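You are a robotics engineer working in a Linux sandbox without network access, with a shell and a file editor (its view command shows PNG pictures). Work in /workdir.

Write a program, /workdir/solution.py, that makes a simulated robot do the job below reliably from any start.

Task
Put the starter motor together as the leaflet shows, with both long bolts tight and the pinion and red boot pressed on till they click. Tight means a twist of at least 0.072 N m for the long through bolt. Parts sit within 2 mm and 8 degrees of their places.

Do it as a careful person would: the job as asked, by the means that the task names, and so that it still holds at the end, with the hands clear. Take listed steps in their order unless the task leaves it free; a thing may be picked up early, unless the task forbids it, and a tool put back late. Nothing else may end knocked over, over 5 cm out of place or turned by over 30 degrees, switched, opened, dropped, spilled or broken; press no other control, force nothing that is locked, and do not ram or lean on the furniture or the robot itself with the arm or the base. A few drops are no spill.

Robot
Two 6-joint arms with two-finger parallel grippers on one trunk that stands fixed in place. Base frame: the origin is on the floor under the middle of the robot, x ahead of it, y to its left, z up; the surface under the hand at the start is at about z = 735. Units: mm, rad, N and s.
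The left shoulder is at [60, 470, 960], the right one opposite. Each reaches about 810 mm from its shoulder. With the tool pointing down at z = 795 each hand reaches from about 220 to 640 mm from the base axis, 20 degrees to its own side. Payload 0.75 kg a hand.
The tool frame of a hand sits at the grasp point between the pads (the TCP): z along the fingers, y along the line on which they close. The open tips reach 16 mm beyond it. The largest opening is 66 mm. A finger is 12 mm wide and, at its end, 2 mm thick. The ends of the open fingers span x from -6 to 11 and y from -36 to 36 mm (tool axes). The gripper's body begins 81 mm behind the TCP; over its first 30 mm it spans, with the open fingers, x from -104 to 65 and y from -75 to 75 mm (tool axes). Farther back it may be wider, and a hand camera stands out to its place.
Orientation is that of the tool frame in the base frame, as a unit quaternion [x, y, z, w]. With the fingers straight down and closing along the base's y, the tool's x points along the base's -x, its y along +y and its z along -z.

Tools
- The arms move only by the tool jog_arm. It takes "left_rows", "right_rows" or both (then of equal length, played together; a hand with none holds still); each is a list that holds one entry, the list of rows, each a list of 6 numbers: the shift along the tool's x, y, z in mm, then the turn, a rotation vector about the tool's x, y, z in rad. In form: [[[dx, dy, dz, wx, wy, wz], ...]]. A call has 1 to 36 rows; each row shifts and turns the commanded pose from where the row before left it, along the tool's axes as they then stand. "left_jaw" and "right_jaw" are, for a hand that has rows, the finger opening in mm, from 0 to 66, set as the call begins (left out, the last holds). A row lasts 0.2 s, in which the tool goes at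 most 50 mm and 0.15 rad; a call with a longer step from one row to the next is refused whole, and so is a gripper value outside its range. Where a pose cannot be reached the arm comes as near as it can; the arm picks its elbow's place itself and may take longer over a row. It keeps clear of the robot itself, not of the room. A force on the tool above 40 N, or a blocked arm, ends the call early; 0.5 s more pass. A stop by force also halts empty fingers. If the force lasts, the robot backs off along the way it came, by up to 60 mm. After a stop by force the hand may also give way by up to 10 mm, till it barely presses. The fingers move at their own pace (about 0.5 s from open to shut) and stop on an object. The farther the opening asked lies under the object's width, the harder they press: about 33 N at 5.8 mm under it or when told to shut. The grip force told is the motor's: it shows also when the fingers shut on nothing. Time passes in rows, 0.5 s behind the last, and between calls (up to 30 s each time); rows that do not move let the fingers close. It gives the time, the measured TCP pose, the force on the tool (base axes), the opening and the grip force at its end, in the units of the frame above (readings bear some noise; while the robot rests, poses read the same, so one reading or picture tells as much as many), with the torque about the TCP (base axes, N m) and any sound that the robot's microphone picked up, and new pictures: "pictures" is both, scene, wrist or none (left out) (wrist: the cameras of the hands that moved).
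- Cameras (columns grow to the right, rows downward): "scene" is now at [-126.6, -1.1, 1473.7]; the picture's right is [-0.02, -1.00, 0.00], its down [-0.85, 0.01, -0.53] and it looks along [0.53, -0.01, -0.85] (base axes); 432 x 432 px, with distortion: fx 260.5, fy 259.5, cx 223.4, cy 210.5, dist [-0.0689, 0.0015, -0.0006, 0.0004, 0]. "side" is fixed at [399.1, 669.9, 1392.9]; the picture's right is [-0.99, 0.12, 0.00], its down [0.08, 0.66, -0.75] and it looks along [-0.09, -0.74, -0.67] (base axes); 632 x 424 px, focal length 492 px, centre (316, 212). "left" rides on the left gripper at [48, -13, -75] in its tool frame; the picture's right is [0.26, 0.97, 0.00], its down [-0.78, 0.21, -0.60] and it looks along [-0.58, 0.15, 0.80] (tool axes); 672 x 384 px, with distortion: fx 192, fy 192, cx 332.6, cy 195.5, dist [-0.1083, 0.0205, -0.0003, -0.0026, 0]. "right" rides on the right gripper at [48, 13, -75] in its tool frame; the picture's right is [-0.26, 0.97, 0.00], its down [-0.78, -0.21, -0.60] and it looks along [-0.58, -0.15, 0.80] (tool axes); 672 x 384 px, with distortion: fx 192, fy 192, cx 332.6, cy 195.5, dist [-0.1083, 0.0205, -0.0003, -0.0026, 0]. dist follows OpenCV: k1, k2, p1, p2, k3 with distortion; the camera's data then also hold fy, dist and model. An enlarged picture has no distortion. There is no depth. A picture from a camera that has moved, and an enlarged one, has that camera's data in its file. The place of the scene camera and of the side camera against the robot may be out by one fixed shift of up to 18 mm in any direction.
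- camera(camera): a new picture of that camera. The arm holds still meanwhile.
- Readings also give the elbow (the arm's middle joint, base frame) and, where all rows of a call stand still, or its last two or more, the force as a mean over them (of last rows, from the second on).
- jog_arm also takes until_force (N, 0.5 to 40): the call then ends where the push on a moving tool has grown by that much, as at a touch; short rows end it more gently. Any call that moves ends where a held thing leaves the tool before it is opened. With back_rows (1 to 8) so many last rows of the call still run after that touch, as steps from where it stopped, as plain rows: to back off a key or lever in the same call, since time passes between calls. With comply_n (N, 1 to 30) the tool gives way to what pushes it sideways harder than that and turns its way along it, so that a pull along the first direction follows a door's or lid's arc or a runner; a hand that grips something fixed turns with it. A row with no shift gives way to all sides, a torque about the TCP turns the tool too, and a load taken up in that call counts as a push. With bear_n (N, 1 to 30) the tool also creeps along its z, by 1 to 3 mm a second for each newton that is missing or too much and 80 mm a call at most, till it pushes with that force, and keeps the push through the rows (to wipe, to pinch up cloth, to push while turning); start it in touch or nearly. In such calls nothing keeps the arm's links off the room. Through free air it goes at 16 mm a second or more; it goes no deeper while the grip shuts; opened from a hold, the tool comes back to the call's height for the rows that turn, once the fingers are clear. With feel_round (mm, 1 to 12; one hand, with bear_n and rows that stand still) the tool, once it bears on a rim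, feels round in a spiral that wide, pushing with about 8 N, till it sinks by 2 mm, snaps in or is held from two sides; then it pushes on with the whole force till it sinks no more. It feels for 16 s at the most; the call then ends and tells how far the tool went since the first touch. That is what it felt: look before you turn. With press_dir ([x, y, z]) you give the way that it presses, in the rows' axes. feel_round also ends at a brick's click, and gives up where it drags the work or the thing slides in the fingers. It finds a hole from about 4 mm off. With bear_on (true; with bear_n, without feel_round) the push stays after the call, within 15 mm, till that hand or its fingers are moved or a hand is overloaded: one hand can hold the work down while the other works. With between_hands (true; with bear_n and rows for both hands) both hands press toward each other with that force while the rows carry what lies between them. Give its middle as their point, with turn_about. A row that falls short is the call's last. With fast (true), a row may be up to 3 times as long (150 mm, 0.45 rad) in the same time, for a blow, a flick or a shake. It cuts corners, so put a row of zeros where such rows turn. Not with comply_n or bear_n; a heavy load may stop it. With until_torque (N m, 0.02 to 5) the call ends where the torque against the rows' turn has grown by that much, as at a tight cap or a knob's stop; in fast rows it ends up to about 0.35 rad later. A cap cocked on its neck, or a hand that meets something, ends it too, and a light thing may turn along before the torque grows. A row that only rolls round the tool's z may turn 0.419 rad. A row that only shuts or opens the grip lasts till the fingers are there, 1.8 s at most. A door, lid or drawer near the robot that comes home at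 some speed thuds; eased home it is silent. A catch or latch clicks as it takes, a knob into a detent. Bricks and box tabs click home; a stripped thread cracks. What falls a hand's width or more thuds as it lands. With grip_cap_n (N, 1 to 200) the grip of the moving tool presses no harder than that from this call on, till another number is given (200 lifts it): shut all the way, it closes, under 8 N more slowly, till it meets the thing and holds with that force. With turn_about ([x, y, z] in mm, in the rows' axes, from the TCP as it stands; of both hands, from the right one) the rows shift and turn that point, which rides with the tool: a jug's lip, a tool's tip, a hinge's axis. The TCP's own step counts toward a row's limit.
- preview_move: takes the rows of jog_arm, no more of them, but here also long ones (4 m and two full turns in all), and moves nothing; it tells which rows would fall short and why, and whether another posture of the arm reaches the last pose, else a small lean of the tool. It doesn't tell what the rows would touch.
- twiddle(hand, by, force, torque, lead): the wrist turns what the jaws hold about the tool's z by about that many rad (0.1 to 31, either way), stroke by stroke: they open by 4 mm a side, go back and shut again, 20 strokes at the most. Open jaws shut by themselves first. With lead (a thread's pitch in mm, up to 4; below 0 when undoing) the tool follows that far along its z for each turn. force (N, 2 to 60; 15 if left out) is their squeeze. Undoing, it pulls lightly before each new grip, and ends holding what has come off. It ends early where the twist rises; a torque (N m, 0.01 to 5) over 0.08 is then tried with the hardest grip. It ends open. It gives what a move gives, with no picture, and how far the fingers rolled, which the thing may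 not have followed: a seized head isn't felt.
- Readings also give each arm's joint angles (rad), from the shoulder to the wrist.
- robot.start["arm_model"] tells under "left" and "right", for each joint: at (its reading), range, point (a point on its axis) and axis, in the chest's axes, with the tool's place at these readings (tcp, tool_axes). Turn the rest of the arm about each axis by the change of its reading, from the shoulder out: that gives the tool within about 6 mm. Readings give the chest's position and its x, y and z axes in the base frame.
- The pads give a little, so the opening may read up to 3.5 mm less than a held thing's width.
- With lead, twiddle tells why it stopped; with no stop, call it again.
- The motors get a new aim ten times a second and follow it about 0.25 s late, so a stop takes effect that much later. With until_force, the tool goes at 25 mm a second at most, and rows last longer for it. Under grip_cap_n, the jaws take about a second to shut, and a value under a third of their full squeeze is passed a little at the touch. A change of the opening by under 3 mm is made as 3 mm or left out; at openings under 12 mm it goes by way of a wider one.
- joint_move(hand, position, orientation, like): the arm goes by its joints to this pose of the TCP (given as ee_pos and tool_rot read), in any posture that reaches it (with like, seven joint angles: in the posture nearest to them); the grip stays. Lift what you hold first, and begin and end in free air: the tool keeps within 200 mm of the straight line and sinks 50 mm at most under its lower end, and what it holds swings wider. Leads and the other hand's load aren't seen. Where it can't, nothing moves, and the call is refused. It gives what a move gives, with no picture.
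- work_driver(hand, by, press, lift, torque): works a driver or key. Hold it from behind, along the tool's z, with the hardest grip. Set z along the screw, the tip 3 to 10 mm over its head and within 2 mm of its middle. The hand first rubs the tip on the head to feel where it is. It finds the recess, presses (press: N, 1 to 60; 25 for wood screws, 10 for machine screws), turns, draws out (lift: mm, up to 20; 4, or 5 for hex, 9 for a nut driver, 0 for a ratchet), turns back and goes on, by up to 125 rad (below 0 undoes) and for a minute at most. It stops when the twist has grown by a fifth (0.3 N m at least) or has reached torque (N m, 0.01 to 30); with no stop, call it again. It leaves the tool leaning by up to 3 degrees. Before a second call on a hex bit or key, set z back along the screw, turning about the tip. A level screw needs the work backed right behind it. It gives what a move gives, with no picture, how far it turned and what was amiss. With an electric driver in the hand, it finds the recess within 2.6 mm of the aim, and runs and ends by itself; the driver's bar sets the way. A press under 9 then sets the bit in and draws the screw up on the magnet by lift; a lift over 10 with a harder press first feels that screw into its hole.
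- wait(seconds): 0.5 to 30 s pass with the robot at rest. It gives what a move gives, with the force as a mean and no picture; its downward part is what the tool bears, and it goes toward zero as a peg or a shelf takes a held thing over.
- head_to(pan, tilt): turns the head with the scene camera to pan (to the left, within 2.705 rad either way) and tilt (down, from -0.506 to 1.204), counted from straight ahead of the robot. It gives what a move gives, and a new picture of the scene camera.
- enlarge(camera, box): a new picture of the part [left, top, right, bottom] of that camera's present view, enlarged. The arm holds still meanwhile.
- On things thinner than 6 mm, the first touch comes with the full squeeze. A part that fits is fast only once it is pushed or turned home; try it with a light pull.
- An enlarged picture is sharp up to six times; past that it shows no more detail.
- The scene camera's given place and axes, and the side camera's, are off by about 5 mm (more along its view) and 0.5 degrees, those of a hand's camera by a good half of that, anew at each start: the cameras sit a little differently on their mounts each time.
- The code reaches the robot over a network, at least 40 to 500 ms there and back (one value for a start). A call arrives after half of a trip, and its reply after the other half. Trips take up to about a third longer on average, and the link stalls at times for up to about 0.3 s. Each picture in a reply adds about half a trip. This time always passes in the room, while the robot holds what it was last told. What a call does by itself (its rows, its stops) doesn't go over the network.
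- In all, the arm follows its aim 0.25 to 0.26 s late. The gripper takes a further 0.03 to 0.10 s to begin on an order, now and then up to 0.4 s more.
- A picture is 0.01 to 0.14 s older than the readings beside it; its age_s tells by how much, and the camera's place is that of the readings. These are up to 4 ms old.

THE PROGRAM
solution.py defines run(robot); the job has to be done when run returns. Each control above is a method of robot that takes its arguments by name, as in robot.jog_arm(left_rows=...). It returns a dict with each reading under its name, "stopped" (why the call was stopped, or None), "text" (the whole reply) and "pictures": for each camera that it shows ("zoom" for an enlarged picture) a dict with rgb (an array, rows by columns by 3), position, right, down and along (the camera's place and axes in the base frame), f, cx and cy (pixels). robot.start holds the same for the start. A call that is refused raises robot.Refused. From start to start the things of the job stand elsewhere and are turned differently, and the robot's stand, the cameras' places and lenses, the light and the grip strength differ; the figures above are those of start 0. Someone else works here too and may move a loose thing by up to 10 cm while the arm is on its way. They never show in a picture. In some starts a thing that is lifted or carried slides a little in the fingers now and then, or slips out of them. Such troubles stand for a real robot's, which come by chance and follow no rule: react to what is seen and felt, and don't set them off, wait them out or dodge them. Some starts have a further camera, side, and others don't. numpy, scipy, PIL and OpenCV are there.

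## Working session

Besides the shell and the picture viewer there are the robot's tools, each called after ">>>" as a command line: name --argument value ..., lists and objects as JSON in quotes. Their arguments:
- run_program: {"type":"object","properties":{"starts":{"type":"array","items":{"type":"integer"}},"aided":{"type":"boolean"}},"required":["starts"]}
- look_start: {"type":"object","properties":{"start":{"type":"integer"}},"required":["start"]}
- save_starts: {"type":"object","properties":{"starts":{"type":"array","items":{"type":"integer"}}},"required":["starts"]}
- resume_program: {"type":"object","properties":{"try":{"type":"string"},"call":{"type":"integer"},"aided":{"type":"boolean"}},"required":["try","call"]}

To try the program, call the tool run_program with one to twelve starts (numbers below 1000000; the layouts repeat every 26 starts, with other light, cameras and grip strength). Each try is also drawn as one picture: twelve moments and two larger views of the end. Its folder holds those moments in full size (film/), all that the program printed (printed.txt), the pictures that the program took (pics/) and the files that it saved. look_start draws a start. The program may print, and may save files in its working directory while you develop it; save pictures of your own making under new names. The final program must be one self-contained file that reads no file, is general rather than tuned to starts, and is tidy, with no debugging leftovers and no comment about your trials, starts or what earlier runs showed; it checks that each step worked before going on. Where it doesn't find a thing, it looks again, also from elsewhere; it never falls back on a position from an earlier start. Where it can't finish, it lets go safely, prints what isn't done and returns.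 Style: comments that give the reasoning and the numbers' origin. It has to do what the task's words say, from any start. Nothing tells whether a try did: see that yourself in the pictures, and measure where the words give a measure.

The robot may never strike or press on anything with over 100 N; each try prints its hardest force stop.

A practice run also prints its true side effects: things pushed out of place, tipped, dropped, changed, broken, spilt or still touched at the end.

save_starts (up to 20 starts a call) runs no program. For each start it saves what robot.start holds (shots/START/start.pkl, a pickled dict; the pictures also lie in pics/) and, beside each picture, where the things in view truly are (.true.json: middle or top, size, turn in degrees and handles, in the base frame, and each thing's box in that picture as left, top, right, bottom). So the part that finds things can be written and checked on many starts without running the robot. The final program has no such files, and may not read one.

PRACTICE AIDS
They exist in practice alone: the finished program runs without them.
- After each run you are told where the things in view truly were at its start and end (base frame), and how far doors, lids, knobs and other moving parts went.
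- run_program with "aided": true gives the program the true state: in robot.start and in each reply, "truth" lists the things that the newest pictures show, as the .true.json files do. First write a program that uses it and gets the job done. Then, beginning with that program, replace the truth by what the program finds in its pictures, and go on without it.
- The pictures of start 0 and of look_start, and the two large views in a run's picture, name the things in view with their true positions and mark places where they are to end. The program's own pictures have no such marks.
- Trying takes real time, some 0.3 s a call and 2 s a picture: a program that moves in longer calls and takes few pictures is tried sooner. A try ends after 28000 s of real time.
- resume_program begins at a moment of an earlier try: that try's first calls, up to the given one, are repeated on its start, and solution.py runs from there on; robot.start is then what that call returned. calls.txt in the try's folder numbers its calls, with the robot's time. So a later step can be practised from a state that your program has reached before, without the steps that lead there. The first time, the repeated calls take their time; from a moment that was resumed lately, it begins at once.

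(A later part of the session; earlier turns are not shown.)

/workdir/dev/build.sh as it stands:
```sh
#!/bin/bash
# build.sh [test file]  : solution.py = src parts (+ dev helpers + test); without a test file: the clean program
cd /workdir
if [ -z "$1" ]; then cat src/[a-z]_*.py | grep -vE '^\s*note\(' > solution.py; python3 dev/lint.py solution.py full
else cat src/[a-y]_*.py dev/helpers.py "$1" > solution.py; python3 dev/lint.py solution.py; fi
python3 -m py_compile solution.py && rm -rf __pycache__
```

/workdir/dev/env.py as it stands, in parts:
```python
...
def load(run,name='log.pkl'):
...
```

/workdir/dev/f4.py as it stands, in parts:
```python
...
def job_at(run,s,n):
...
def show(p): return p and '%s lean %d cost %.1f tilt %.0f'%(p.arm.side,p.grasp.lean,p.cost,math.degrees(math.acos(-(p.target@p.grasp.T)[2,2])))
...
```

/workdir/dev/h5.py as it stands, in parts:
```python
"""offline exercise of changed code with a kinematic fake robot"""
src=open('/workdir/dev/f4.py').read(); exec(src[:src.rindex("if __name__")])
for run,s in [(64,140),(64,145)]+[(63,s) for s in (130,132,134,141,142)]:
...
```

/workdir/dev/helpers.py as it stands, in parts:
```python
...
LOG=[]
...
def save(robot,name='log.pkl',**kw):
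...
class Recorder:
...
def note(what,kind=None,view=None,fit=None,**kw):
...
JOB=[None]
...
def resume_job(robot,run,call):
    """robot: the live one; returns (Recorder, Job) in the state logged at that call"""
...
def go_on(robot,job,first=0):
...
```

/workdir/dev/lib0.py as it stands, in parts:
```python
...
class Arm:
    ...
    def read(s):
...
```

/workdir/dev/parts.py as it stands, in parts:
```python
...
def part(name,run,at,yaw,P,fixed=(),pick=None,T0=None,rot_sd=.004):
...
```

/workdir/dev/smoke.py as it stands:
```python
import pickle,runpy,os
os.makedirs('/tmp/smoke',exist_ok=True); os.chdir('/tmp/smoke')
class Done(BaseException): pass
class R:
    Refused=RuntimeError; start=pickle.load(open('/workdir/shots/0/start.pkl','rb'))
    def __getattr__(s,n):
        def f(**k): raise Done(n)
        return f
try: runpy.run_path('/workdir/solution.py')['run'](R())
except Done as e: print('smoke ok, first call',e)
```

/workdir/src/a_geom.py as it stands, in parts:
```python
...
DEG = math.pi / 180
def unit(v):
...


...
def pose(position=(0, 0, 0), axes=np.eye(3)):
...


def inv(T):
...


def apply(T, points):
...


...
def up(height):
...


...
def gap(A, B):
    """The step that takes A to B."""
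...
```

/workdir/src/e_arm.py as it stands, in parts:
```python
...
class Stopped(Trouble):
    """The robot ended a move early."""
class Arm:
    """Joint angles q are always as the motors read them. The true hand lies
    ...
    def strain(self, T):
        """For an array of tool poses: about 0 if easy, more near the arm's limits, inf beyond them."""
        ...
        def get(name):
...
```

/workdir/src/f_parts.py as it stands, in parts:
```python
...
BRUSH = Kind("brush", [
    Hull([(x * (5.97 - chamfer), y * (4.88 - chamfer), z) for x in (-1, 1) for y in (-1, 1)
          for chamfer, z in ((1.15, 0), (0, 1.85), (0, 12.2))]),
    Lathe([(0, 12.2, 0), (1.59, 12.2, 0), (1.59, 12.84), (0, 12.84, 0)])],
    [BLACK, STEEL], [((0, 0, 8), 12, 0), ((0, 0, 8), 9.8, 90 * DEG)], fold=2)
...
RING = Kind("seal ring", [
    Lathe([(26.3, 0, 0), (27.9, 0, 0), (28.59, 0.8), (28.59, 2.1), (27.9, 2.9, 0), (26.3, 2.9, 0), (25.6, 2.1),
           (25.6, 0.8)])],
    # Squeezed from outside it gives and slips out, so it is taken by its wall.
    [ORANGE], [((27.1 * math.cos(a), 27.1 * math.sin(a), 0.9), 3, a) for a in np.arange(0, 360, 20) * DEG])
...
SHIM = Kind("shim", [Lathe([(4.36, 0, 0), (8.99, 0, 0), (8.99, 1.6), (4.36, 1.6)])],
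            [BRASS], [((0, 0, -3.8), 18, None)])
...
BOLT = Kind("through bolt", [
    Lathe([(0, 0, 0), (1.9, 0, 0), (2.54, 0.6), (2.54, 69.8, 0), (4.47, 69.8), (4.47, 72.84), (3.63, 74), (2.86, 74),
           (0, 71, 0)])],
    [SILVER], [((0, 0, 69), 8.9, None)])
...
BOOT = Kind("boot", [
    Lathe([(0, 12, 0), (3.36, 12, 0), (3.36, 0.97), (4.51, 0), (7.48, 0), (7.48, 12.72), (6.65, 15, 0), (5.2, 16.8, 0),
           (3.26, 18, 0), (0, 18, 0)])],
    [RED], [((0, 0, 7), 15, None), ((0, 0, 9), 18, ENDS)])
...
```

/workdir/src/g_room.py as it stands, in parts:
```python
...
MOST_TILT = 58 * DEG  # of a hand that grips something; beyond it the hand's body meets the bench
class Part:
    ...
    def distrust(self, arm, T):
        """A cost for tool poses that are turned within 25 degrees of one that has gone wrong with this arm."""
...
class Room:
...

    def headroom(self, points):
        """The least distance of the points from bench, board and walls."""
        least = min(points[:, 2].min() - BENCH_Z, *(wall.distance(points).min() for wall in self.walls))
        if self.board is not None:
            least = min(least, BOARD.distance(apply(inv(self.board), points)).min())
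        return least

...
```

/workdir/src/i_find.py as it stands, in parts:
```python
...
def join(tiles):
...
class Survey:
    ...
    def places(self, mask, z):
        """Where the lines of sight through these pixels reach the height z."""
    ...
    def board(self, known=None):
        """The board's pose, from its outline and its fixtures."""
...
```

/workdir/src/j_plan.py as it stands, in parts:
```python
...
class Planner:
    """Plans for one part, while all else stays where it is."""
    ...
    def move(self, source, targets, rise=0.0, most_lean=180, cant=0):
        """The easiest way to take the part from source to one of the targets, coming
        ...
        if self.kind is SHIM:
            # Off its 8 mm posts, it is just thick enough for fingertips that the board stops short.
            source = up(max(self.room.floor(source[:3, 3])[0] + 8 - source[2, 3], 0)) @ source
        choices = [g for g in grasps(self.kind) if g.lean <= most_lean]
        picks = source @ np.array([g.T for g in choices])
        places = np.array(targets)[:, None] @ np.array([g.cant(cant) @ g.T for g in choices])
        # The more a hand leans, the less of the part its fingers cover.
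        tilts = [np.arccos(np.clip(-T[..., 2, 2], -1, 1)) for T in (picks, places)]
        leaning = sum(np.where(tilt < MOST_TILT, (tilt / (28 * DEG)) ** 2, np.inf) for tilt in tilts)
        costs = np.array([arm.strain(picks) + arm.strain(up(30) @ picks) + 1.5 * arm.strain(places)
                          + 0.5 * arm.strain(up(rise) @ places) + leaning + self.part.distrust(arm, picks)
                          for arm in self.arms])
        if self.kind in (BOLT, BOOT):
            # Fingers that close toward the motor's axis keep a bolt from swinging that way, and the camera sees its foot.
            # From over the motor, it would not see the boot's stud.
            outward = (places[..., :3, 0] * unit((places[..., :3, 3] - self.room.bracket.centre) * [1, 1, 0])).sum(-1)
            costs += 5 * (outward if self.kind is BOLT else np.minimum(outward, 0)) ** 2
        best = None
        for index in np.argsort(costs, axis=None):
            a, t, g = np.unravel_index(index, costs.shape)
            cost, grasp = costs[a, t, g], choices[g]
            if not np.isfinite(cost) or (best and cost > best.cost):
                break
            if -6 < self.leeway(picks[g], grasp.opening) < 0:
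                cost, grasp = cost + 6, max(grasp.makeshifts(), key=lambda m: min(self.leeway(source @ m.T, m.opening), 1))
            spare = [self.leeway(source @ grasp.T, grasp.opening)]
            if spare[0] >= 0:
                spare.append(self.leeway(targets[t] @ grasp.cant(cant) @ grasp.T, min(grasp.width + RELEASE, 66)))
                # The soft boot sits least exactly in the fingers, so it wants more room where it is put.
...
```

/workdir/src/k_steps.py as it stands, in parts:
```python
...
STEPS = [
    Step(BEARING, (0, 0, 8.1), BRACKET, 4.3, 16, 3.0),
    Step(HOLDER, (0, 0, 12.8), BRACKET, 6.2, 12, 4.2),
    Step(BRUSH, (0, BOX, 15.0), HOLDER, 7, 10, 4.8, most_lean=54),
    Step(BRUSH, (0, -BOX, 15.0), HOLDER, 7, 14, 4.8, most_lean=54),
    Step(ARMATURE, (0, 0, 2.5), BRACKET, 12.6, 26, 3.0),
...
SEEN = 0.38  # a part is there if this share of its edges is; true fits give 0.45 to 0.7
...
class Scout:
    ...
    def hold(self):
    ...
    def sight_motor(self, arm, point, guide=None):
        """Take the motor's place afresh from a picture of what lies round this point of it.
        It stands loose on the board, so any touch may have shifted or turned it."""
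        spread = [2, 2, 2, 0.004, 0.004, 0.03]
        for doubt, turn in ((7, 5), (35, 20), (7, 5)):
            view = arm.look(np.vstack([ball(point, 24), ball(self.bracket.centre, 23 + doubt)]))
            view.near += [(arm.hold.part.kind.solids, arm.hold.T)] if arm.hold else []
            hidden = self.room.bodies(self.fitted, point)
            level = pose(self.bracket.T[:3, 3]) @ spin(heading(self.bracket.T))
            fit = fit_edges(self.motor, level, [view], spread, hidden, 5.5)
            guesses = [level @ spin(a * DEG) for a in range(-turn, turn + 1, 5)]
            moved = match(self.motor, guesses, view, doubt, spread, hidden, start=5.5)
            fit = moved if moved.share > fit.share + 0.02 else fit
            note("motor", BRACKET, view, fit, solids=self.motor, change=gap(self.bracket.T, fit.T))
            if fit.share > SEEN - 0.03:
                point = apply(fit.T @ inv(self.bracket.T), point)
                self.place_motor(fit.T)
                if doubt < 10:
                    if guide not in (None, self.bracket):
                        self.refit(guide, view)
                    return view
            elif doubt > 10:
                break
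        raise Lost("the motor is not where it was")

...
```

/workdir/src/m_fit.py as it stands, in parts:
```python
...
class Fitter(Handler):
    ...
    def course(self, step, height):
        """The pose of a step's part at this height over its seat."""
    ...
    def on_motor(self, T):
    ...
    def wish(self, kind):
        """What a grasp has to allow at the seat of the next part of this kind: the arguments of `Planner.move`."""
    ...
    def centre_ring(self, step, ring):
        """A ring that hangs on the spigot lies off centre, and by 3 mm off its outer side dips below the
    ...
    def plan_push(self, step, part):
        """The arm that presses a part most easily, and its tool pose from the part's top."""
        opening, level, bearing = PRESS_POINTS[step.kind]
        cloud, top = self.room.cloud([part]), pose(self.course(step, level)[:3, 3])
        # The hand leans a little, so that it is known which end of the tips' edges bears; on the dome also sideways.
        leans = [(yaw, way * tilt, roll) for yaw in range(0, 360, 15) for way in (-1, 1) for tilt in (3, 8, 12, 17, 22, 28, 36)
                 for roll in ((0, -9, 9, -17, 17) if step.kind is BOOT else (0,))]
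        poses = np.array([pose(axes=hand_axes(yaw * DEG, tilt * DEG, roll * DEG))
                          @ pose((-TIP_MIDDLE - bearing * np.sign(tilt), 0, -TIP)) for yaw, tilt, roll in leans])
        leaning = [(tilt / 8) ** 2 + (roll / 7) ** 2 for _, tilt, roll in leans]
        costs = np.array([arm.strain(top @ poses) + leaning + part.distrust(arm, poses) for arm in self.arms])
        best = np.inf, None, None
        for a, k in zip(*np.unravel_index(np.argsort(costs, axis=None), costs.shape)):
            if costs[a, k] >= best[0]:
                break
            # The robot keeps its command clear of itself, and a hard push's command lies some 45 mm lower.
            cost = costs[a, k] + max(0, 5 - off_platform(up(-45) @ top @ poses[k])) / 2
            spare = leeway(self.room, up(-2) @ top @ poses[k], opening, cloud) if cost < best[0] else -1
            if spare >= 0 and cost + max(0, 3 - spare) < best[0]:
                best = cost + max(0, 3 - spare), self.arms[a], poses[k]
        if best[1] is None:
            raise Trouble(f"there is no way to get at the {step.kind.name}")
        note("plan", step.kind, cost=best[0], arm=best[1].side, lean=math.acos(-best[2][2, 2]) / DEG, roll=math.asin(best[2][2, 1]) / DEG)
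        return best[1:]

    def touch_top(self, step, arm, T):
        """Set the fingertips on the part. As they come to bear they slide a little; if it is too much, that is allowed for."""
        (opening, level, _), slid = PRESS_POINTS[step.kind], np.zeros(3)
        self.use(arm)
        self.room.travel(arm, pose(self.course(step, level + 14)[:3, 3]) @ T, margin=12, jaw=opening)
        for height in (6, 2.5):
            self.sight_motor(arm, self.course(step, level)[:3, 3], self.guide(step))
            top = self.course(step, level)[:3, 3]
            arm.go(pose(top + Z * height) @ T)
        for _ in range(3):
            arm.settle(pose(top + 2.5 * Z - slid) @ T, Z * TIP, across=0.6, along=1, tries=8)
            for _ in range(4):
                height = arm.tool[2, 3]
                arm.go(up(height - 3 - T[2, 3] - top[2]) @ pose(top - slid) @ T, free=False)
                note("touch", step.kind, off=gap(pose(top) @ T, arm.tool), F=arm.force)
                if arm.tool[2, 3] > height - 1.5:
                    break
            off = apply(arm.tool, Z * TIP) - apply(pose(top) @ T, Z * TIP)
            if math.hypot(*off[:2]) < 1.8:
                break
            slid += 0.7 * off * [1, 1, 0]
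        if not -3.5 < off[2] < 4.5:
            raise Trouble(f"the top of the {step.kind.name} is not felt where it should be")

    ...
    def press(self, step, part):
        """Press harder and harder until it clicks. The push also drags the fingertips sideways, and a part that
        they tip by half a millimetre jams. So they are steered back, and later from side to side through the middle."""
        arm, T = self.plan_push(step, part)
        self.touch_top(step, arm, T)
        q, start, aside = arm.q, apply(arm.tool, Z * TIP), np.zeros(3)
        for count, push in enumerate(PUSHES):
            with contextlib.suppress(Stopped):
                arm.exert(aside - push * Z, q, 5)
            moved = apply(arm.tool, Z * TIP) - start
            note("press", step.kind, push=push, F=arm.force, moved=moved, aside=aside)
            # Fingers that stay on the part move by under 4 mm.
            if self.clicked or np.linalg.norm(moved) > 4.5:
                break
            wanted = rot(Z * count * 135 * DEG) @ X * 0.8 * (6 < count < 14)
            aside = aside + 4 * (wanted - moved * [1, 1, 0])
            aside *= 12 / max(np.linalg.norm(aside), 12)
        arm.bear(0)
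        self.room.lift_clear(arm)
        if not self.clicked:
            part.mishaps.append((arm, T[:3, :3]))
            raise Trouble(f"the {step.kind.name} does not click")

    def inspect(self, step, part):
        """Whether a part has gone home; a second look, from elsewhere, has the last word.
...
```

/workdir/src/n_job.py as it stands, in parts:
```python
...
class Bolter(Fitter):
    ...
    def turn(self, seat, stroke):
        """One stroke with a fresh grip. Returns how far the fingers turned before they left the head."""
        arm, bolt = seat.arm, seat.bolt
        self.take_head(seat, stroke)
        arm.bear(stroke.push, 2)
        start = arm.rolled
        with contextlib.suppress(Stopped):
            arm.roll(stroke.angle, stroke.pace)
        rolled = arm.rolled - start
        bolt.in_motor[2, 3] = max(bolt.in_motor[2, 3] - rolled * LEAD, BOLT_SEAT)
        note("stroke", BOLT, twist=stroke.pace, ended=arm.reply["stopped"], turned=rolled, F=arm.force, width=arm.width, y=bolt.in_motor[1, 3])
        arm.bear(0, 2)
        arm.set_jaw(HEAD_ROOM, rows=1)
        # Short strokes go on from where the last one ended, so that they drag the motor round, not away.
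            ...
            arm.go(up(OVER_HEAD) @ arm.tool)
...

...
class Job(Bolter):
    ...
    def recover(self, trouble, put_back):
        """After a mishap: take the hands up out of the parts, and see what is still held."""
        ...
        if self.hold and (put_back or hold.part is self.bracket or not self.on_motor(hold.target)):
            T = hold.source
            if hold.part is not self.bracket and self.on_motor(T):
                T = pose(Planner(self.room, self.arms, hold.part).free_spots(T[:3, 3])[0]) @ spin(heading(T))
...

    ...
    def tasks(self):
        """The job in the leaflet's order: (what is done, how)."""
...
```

View /tmp/a.png

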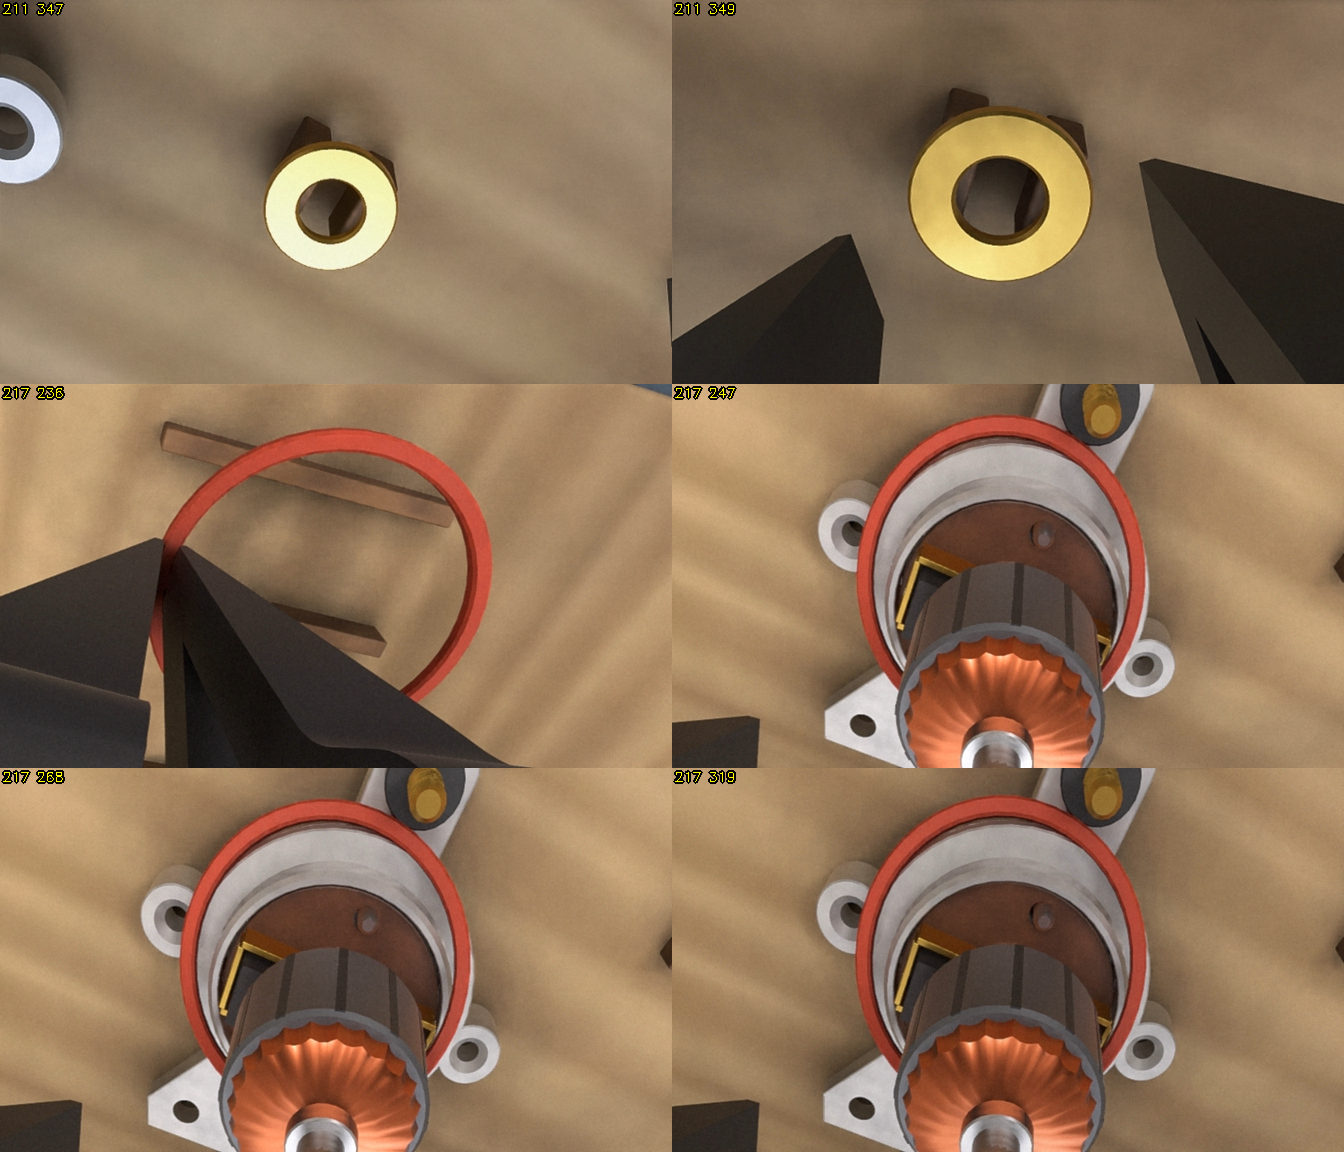

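```bash
cd /workdir; rm -f /tmp/a.png; python3 dev/rd.py 71 208 1138-1251 2>/dev/null | grep -vE "^1[12].. [0-9]+s motor" | cut -c1-150 | head -40;  python3 dev/rd.py 71 208 1145-1149 motor >/dev/null
```

```text
1142 2052s inspect boot [0.2 -0.4 1.7|-0.4 -0.5 -0.2] free=[0.2 -0.5 1.7|-0.5 -0.6 -0.1] free_share=0.68 0.67
1142 2052s plan boot cost=4.07 arm=right lean=12.00 roll=0.00
1149 2072s trouble  why=the motor is not where it was
1153 2085s found brack [0.7 -0.2 0.4|-0.2 -0.5 -0.4] 0.54
1156 2091s inspect boot [0.4 -0.5 1.4|-0.6 -0.9 0.2] free=[0.7 -0.6 1.1|-0.6 -0.9 -0.9] free_share=0.64 0.64
1156 2091s plan boot cost=3.99 arm=right lean=12.00 roll=0.00
1164 2111s trouble  why=the motor is not where it was
1168 2124s found brack [0.5 0.0 0.8|-0.1 -0.6 -0.5] 0.54
1171 2131s inspect boot [0.4 -0.3 1.4|-0.5 -0.9 -0.3] free=[0.6 -0.4 1.2|-0.6 -0.9 -0.2] free_share=0.62 0.62
1171 2131s plan boot cost=3.90 arm=right lean=12.00 roll=0.00
1178 2149s trouble  why=the motor is not where it was
1182 2163s found brack [0.7 -0.2 1.0|-0.1 -0.7 -0.4] 0.54
1185 2169s inspect boot [0.3 -0.2 1.4|-0.4 -0.7 -0.6] free=[0.4 -0.2 1.3|-0.4 -0.8 -2.0] free_share=0.61 0.61
1185 2169s plan boot cost=3.97 arm=right lean=12.00 roll=0.00
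1192 2188s trouble  why=the motor is not where it was
1196 2203s found brack [0.8 -0.1 0.5|-0.1 -0.6 -0.3] 0.54
1199 2209s inspect boot [0.3 -0.3 1.6|-0.6 -1.0 -0.1] free=[0.5 -0.4 1.4|-0.6 -1.0 1.0] free_share=0.63 0.62
1199 2209s plan boot cost=3.99 arm=right lean=12.00 roll=0.00
1206 2228s trouble  why=the motor is not where it was
1210 2243s found brack [0.6 -0.2 0.8|-0.1 -0.6 -0.4] 0.54
1213 2249s inspect boot [0.4 -0.3 1.6|-0.3 -1.0 -0.0] free=[0.5 -0.3 1.5|-0.6 -1.1 -0.1] free_share=0.63 0.60
1213 2249s plan boot cost=3.97 arm=right lean=12.00 roll=0.00
1220 2268s trouble  why=the motor is not where it was
1224 2284s found brack [0.9 -0.3 0.5|-0.2 -0.6 -0.4] 0.54
1227 2290s inspect boot [0.3 -0.4 1.6|-0.5 -0.8 -0.4] free=[0.5 -0.5 1.3|-0.6 -0.9 -0.5] free_share=0.63 0.63
1227 2290s plan boot cost=3.95 arm=right lean=12.00 roll=0.00
1243 2324s touch boot [-0.2 -0.3 0.9|-0.3 0.2 -0.2] F=[-1.6 -4.1 -0.4]
1244 2326s touch boot [0.3 1.3 0.3|0.1 -0.1 -0.1] F=[0.6 5.1 6.4]
1245 2327s press boot push=14 F=[2.2 5.0 14.8] moved=[-1.5 -0.6 -0.7] aside=[0.0 0.0 0.0]
1246 jog_arm {} ['heard: snap']
1246 2329s press boot push=21 F=[-3.2 1.2 13.9] moved=[-0.1 -0.8 -0.8] aside=[6.0 2.5 0.0]
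1248 2333s end  
```

View /tmp/a.png

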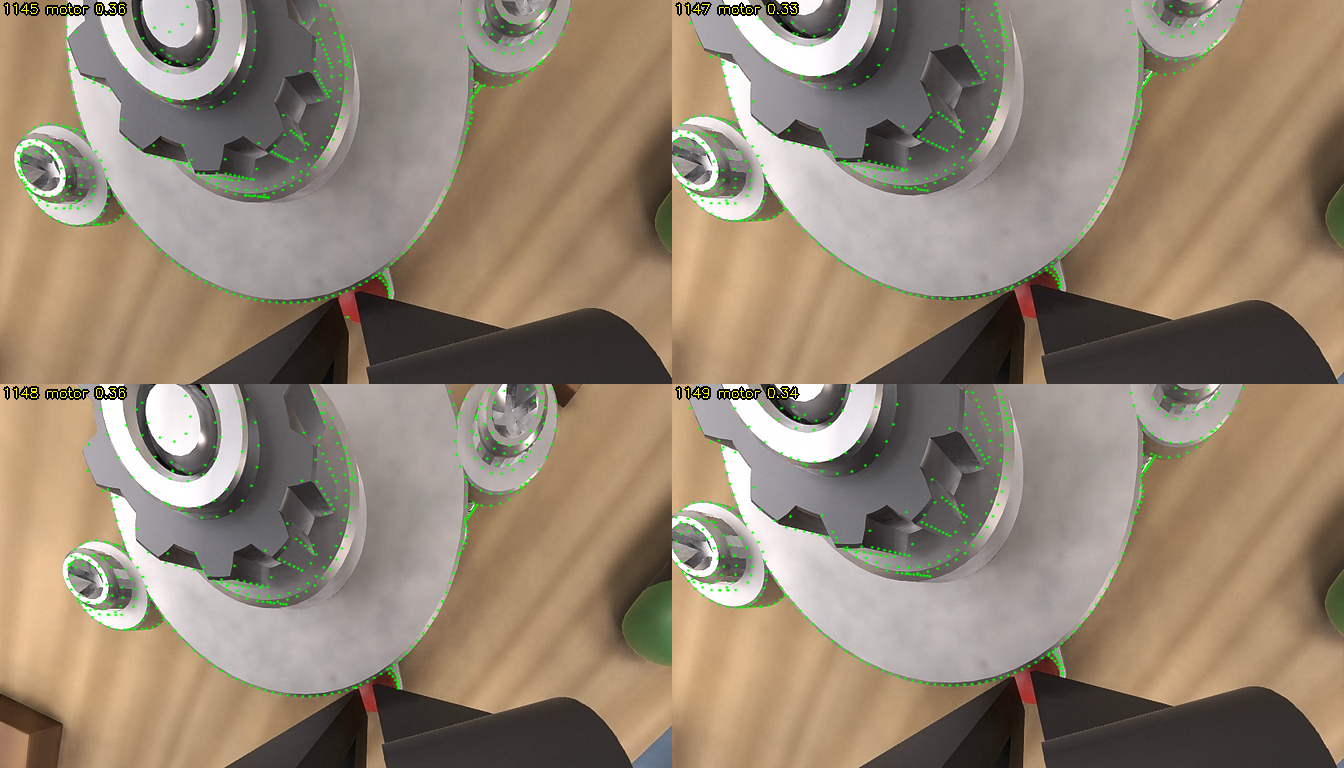

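```bash
cd /workdir; cat > /tmp/q.py <<'E'
exec(open('/workdir/dev/rd.py').read().split("if __name__")[0])
import collections
for f in sorted(glob.glob('/workdir/runs/0[567]*/log.pkl')):
    try: L=pickle.load(open(f,'rb'))['log']
    except Exception: continue
    L=[e for e in L if e.get('tag')=='note' and e['what'] in('motor','found')]
    out=[]
    for i,e in enumerate(L):
        if e['what']=='motor' and e['share']<.35:
            nxt=next((x for x in L[i+1:] if x['share']>.38),None)
            out.append('%.2f/%.0f>%s'%(e['share'],np.linalg.norm(e['change'][:3]),nxt and '%.0f'%np.linalg.norm(nxt['change'][:2])))
    if out: print(f[14:26],*out[:9])
# presses
for f in sorted(glob.glob('/workdir/runs/071*/log.pkl')):
    L=pickle.load(open(f,'rb'))['log']
    print(f[14:26],[(k,[e['push'] for e in L if e.get('what')=='press' and e['kind']==k][-1:],sum(e.get('what')=='press' and e['kind']==k for e in L)) for k in('pinion','boot')],
      ['%.3f'%e['twist'] for i,e in enumerate([x for x in L if x.get('what')=='turned'])][-1:], [(e['what'],round(e['cost'])) for e in L if e.get('what') in('plan','detour') and e['cost']>24])
E
python3 /tmp/q.py
```

```text
059_start9/l 0.24/7>9 0.23/8>11
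060_start29/ 0.04/2>42 0.08/27>42 0.02/3>41 0.12/29>41
060_start33/ 0.02/3>36 0.13/31>36
060_start43/ 0.31/7>10
061_start34/ 0.14/5>18 0.14/5>11 0.12/4>12 0.19/7>10 0.09/5>17 0.24/4>20 0.32/20>20 0.24/5>8
061_start65/ 0.33/7>7
063_start132 0.33/1>0
063_start134 0.16/5>15
063_start135 0.26/6>12 0.09/3>9 0.11/5>6 0.08/1>8 0.34/6>4
063_start136 0.07/4>7
063_start142 0.35/7>9 0.31/6>9
063_start144 0.21/7>6 0.09/3>9 0.25/6>6
063_start145 0.23/3>1 0.28/2>1 0.33/2>1
063_start146 0.22/2>16
065_start163 0.34/7>7
065_start164 0.25/4>8 0.24/7>10
065_start173 0.34/6>7 0.32/6>7
065_start175 0.33/8>8
065_start178 0.34/2>1 0.30/1>1 0.33/0>1 0.33/1>1 0.30/0>1 0.31/1>0 0.34/1>0 0.33/1>0 0.33/1>1
065_start180 0.04/9>54 0.08/22>54 0.14/9>20 0.32/2>0
065_start181 0.23/6>15
071_start208 0.23/3>10 0.33/1>1 0.34/0>1 0.34/0>0 0.34/0>0 0.35/0>1 0.35/0>1 0.34/0>1 0.34/0>1
071_start210 0.26/6>14
071_start216 0.25/7>15
071_start208 [('pinion', [14], 1), ('boot', [21], 2)] ['0.135'] [('detour', 32)]
071_start209 [('pinion', [21], 2), ('boot', [31], 4)] ['0.116'] [('detour', 45), ('detour', 30)]
071_start210 [('pinion', [27], 3), ('boot', [21], 2)] ['0.151'] [('detour', 39), ('detour', 28)]
071_start211 [('pinion', [27], 3), ('boot', [14], 1)] ['0.147'] [('detour', 33)]
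071_start212 [('pinion', [21], 2), ('boot', [31], 5)] ['0.129'] []
071_start213 [('pinion', [27], 3), ('boot', [31], 5)] ['0.123'] []
071_start214 [('pinion', [31], 4), ('boot', [31], 6)] ['0.124'] [('detour', 29)]
071_start215 [('pinion', [31], 5), ('boot', [27], 3)] ['0.137'] [('detour', 31)]
071_start216 [('pinion', [31], 4), ('boot', [27], 3)] ['0.149'] [('detour', 70)]
071_start217 [('pinion', [], 0), ('boot', [], 0)] [] []
071_start218 [('pinion', [21], 2), ('boot', [21], 2)] ['0.104'] [('detour', 42)]
071_start219 [('pinion', [21], 2), ('boot', [21], 2)] ['0.119'] [('detour', 46)]
```

```bash
cd /workdir; python3 - <<'E'
def sub(f,a,b):
    s=open(f).read(); assert s.count(a)==1,(f,a,s.count(a)); open(f,'w').write(s.replace(a,b))
sub('src/k_steps.py','''            if fit.share > SEEN - 0.03:
                point''','''            # From close above, little of it shows sharp edges; but a false fit does not land where it was.
            if fit.share > SEEN - (0.1 if np.linalg.norm(gap(self.bracket.T, fit.T)[:3]) < 2.5 else 0.03):
                point''')
sub('src/j_plan.py','''        leaning = sum(np.where(tilt < MOST_TILT, (tilt / (28 * DEG)) ** 2, np.inf) for tilt in tilts)
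        costs = np.array([arm.strain(picks) + arm.strain(up(30) @ picks) + 1.5 * arm.strain(places)
                          + 0.5 * arm.strain(up(rise) @ places) + leaning + self.part.distrust(arm, picks)
                          for arm in self.arms])
        if self.kind in (BOLT, BOOT):
            # Fingers that close toward the motor's axis keep a bolt from swinging that way, and the camera sees its foot.
            # From over the motor, it would not see the boot's stud.
            outward = (places[..., :3, 0] * unit((places[..., :3, 3] - self.room.bracket.centre) * [1, 1, 0])).sum(-1)
            costs += 5 * (outward if self.kind is BOLT else np.minimum(outward, 0)) ** 2
''','''        leaning = sum(np.where(tilt < MOST_TILT, (tilt / (28 * DEG)) ** 2, np.inf) for tilt in tilts)
        costs = np.array([arm.strain(picks) + arm.strain(up(30) @ picks) + self.part.distrust(arm, picks)
                          + 1.5 * arm.strain(places) + 0.5 * arm.strain(up(rise) @ places) + self.part.distrust(arm, places)
                          + leaning for arm in self.arms])
        if self.kind is SHIM:
            # Fingers that close aslant to the board would grip the corners of its posts instead.
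            costs += 100 * (picks[:, :3, 1] @ self.room.board[:3, :2]).prod(1) ** 2
        elif self.kind is BOLT:
            # Fingers that close toward the motor's axis keep it from swinging that way, and the camera sees its foot.
            costs += 5 * self.room.camera_side(places) ** 2
        elif self.kind is BOOT:
            costs += 5 * np.minimum(self.room.camera_side(places), 0) ** 2
''')
sub('src/g_room.py','''    def headroom(self, points):''','''    def camera_side(self, T):
        """For tool poses beside the motor: 1 if the camera faces it, -1 if it hangs over the motor, which hides the stud."""
        return (T[..., :3, 0] * unit((T[..., :3, 3] - self.bracket.centre) * [1, 1, 0])).sum(-1)

    def headroom(self, points):''')
sub('src/m_fit.py','''        costs = np.array([arm.strain(top @ poses) + leaning + part.distrust(arm, poses) for arm in self.arms])
''','''        costs = np.array([arm.strain(top @ poses) + leaning + part.distrust(arm, poses) for arm in self.arms])
        if step.kind is BOOT:
            costs += 3 * np.minimum(self.room.camera_side(top @ poses), 0) ** 2
''')
sub('src/m_fit.py','''        arm, T = self.plan_push(step, part)
        self.touch_top(step, arm, T)
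''','''        arm, T = self.plan_push(step, part)
        # If this push fails in any way, the next one will come from another side.
        part.mishaps.append((arm, T[:3, :3]))
        self.touch_top(step, arm, T)
''')
sub('src/m_fit.py','''        if not self.clicked:
            part.mishaps.append((arm, T[:3, :3]))
            raise''','''        if not self.clicked:
            raise''')
sub('src/n_job.py','''        for _ in range(4):
            if not self.hold and self.on_motor(part.T):
                if self.inspect(step, part):
                    return
                if part.kind is RING and part.T is not None:
                    self.centre_ring(step, part)
                    continue
''','''        nudges = 0
        for _ in range(4):
            if not self.hold and self.on_motor(part.T):
                if self.inspect(step, part):
                    return
                # A ring that two nudges do not seat is taken up again, like any other part.
                if part.kind is RING and part.T is not None and nudges < 2:
                    self.centre_ring(step, part)
                    nudges += 1
                    continue
''')
sub('src/n_job.py','''            T = hold.source
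''','''            hold.part.mishaps.append((hold.arm, (hold.target @ hold.grasp.T)[:3, :3]))
            T = hold.source
''')
E
cat > /tmp/q.py <<'E'
src=open('dev/f4.py').read(); exec(src[:src.rindex("if __name__")])
j=job_at(71,217,333); part=[p for p in j.room.parts if p.kind is RING][0]
P=Planner(j.room,j.arms,part); w=j.wish(RING); p=P.move(part.T,*w); print('ring',show(p), p and apply(inv(j.bracket.T)@part.T,p.grasp.point))
for s in (211,212,218,213,216,214):
    d=pickle.load(open('/workdir/runs/071_start%d/log.pkl'%s,'rb')); n=[e['n'] for e in d['log'] if e.get('what')=='plan' and e['kind']=='shim'][0]
    j=job_at(71,s,n); part=[p for p in j.room.parts if p.kind is SHIM][0]
    p=Planner(j.room,j.arms,part).move(part.T,*j.wish(SHIM)); y=j.room.board[:3,:3].T@(part.T@p.grasp.T)[:3,1]
    n=[e['n'] for e in d['log'] if e.get('what')=='plan' and e['kind']=='boot'][-1]
    print(s,show(p),'%.0f'%(math.degrees(math.atan2(y[0],y[1]))))
j=job_at(71,208,1142); arm,T=j.plan_push(STEPS[-1],j.room.parts[-1]); print(arm.side,j.room.camera_side(pose(j.course(STEPS[-1],20)[:3,3])@T),LOG[-1]['cost'],LOG[-1]['lean'])
for f in sorted(glob.glob('/workdir/runs/0[4567]*/log.pkl')):
    try: L=[e for e in pickle.load(open(f,'rb'))['log'] if e.get('tag')=='note']
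    except Exception: continue
    out=[]
    for i,e in enumerate(L):
        if e['what']=='trouble' and ('left the' in e['why']):
            k=next((x['kind'] for x in L[:i][::-1] if x['what'] in('shut','nip')),None); out.append(k)
    if out: print(f[14:26],out,L[-1]['what']=='end')
E
python3 /tmp/q.py
```

```text
ring right lean 6 cost 9.8 tilt 6 [-21.36 -23.72   8.08]
211 right lean 0 cost 0.6 tilt 1 -4
212 right lean 6 cost 0.7 tilt 6 -86
218 right lean 0 cost 0.1 tilt 1 -91
213 right lean 0 cost 0.2 tilt 1 -2
216 right lean 18 cost 1.9 tilt 18 -91
214 right lean 30 cost 6.0 tilt 30 -90
left 0.956091830341518 5.312100583638631 17.000000000000007
042_start2/l ['pinion'] False
047_start16/ ['through bolt', 'through bolt', 'through bolt', 'through bolt', 'through bolt', 'through bolt', 'through bolt', 'through bolt'] False
047_start27/ ['through bolt', 'through bolt', 'through bolt', 'through bolt', 'through bolt', 'through bolt', 'through bolt'] False
058_start26/ [None] True
059_start20/ ['shim'] False
063_start131 ['armature'] True
063_start140 ['brush holder'] False
063_start145 ['through bolt'] False
065_start173 ['seal ring'] True
065_start179 ['shim', 'shim'] False
065_start181 ['housing'] True
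071_start211 ['shim', 'shim'] True
071_start212 ['brush holder', 'shim'] True
071_start217 ['seal ring'] False
071_start218 ['shim'] True
071_start219 ['pinion'] True
```

```bash
cd /workdir; cat > dev/x6.py <<'E'
def run(robot):
    robot,job=resume_job(robot,'071_start217',333); robot.limit=520
    job.recover(None,False); plain=list(job.tasks())
    job.tasks=lambda: plain[7:8]
    print(plain[7][0]); go_on(robot,job)
E
cat > dev/t11.py <<'E'
def run(robot):
    """practice of the recoveries: every part is let fall once on its way to the motor"""
    global PATIENCE
    PATIENCE=450
    robot=Recorder(robot); robot.limit=1700; job=JOB[0]=Job(robot)
    rng=np.random.default_rng(int(abs(robot.start['left_ee_pos'][0])*10)); dropped=[]; armed=[None]
    insert,follow=job.insert,Arm.follow
    def insert2(step):
        p=job.hold.part
        if p not in dropped and (p.kind not in(BRUSH,) or rng.random()<.6): armed[0]=p
        dropped.append(p); insert(step)
    def follow2(arm,angles,free=True,**o):
        if armed[0] is not None and arm.hold and len(angles)>6:
            k=min(int(rng.choice([4,5,6,7,9,12])),len(angles)-3); p=armed[0]; armed[0]=None
            follow(arm,angles[:k]); note('drop',p.kind,at=arm.hold.T[:3,3]-job.bracket.T[:3,3])
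            with contextlib.suppress(Stopped): follow(arm,angles[k:k+2],jaw=min(arm.width+14,66))
            raise Stopped('test drop of the '+p.kind.name)
        follow(arm,angles,free,**o)
    job.insert=insert2; Arm.follow=follow2; res=[]
    import io,sys
    for i,(what,action) in enumerate(job.tasks()):
        if 'tight' in what: continue
        note('begin',None,task=i); t=robot.clock; out=io.StringIO()
        try:
            with contextlib.redirect_stdout(out): action()
            r='ok'
        except Trouble as e:
            r='FAIL %s'%e
            try: job.recover(None,True)
            except Exception: pass
        except RuntimeError: break
        except Exception as e: r='EXC '+traceback.format_exc()[-200:].replace('\n',' ')
        n=out.getvalue().count('Setback')
        if i>1: res.append('%s %s %d/%.0fs'%(what.split()[-1],r,n,robot.clock-t))
        save(robot)
    print('; '.join(res))
E
dev/build.sh dev/x6.py
```

```text
(no output)
```

>>> resume_program --try "071_start217" --call 333 --aided true

```text
start 217: the program ran to its end; ended at 786 s after 88 calls; force stops 0; side effects: none; picture: runs/072_start217/film.png
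truly, at the start (base frame, mm): starter end bracket middle [412.0, 20.0, 756.0], turned -90.0 degrees; ball bearing middle [355.0, 120.0, 756.0], turned -90.0 degrees; brown brush holder middle [355.0, 195.0, 758.0], turned -90.0 degrees; carbon brush middle [548.0, 82.0, 741.0], turned -4.0 degrees; carbon brush middle [549.0, 199.0, 741.0], turned -84.0 degrees; starter armature middle [422.0, 328.0, 785.0], turned -131.0 degrees; red seal ring middle [355.0, 275.0, 754.0], turned -90.0 degrees; black magnet housing middle [543.0, 143.0, 770.0], turned -80.0 degrees; brass shim middle [355.0, -75.0, 754.0], turned -90.0 degrees; starter nose cover middle [365.0, -150.0, 756.0], turned -90.0 degrees; long through bolt middle [485.0, -185.0, 782.0], turned -90.0 degrees; long through bolt middle [485.0, -235.0, 782.0], turned -90.0 degrees; steel pinion middle [538.0, -30.0, 747.0], turned 117.0 degrees; red terminal boot middle [336.0, -4.0, 752.0], turned 61.0 degrees; green cross screwdriver middle [280.0, -130.0, 760.0], turned -90.0 degrees; starter parts board middle [385.0, 20.0, 765.0], turned -90.0 degrees
truly, at the end (base frame, mm): starter end bracket middle [399.0, 50.0, 756.0], turned -92.0 degrees; ball bearing middle [396.0, 51.0, 756.0], turned -70.0 degrees; brown brush holder middle [397.0, 50.0, 763.0], turned -92.0 degrees; carbon brush middle [397.0, 36.0, 766.0], turned -92.0 degrees; carbon brush middle [398.0, 64.0, 766.0], turned -92.0 degrees; starter armature middle [396.0, 50.0, 798.0], turned -167.0 degrees; red seal ring middle [397.0, 51.0, 757.0], turned -102.0 degrees; black magnet housing middle [544.0, 150.0, 770.0], turned -82.0 degrees; brass shim middle [355.0, -75.0, 754.0], turned -90.0 degrees; starter nose cover middle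 [365.0, -150.0, 756.0], turned -90.0 degrees; long through bolt middle [485.0, -185.0, 782.0], turned -90.0 degrees; long through bolt middle [485.0, -235.0, 782.0], turned -90.0 degrees; steel pinion middle [538.0, -30.0, 747.0], turned 117.0 degrees; red terminal boot middle [336.0, -3.0, 753.0], turned 58.0 degrees; yellow patch lead middle [514.0, -465.0, 737.0]; red patch lead middle [514.0, -595.0, 737.0]
fitting the seal ring
DONE
cpu 31
```

```bash
cd /workdir; python3 dev/rd.py 72 217 | grep -v "motor brack" | cut -c1-150 | tail -32
```

```text
335 612s begin  task=0
337 612s inspect ring [-2.8 1.5 2.7|0.2 -0.1 -0.0] free=[-6.3 -3.8 8.2|14.1 -20.3 1.0] free_share=0.61 0.32
340 619s inspect ring [-1.4 -0.2 -1.6|2.3 -0.2 -0.1] free=[-6.0 -3.9 8.0|15.2 -18.6 1.5] free_share=0.63 0.38
357 653s centre ring [0.7 0.1 0.3|0.1 -0.0 -0.2] lean=18 cost=4.53 ring=[-6.4 -4.3 0.0]
362 658s inspect ring [-2.6 1.5 2.0|0.7 0.5 -0.0] free=[-6.0 -3.9 7.8|13.9 -19.9 1.1] free_share=0.61 0.36
365 666s inspect ring [-1.4 -0.3 -1.7|2.4 0.3 -0.3] free=[-5.5 -3.7 6.5|11.5 -14.8 -0.2] free_share=0.61 0.38
375 689s centre ring [0.1 -0.2 0.4|-0.1 -0.0 0.1] lean=18 cost=4.51 ring=[-5.8 -3.9 0.0]
380 694s inspect ring [-2.4 1.5 1.7|0.6 0.5 -0.0] free=[-5.8 -3.9 7.5|14.0 -19.9 0.6] free_share=0.61 0.34
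383 700s inspect ring [-1.4 -0.3 -2.0|1.9 -0.0 -0.2] free=[-5.8 -4.0 7.4|15.3 -18.8 1.0] free_share=0.64 0.39
383 700s plan ring cost=9.94 arm=right lean=12
386 720s pregrasp ring 0.60
388 724s grasp ring [0.4 -0.0 0.5]
390 726s shut ring width=2.10
393 730s hold ring [-4.2 -0.4 -0.7|4.2 -6.8 0.7] 0.64
395 734s hold ring [0.0 -0.0 -0.5|-0.1 0.5 0.0] 0.63
399 740s hold ring [0.2 0.0 -1.0|1.1 -1.1 0.3] 0.67
402 744s hold ring [-0.3 0.0 0.2|-0.6 -0.0 -0.2] 0.67
409 755s settled ring [0.3 -0.2 0.1] 8.70
418 775s inspect ring [0.3 0.2 -0.3|-1.4 -1.7 0.0] free=[0.4 0.1 -0.4|-2.0 -2.5 0.0] free_share=0.71 0.71
418 775s end  
```

```bash
cd /workdir; cp -r src bak/src_15; dev/build.sh dev/t11.py; python3 dev/smoke.py
```

```text
smoke ok, first call joint_move
```

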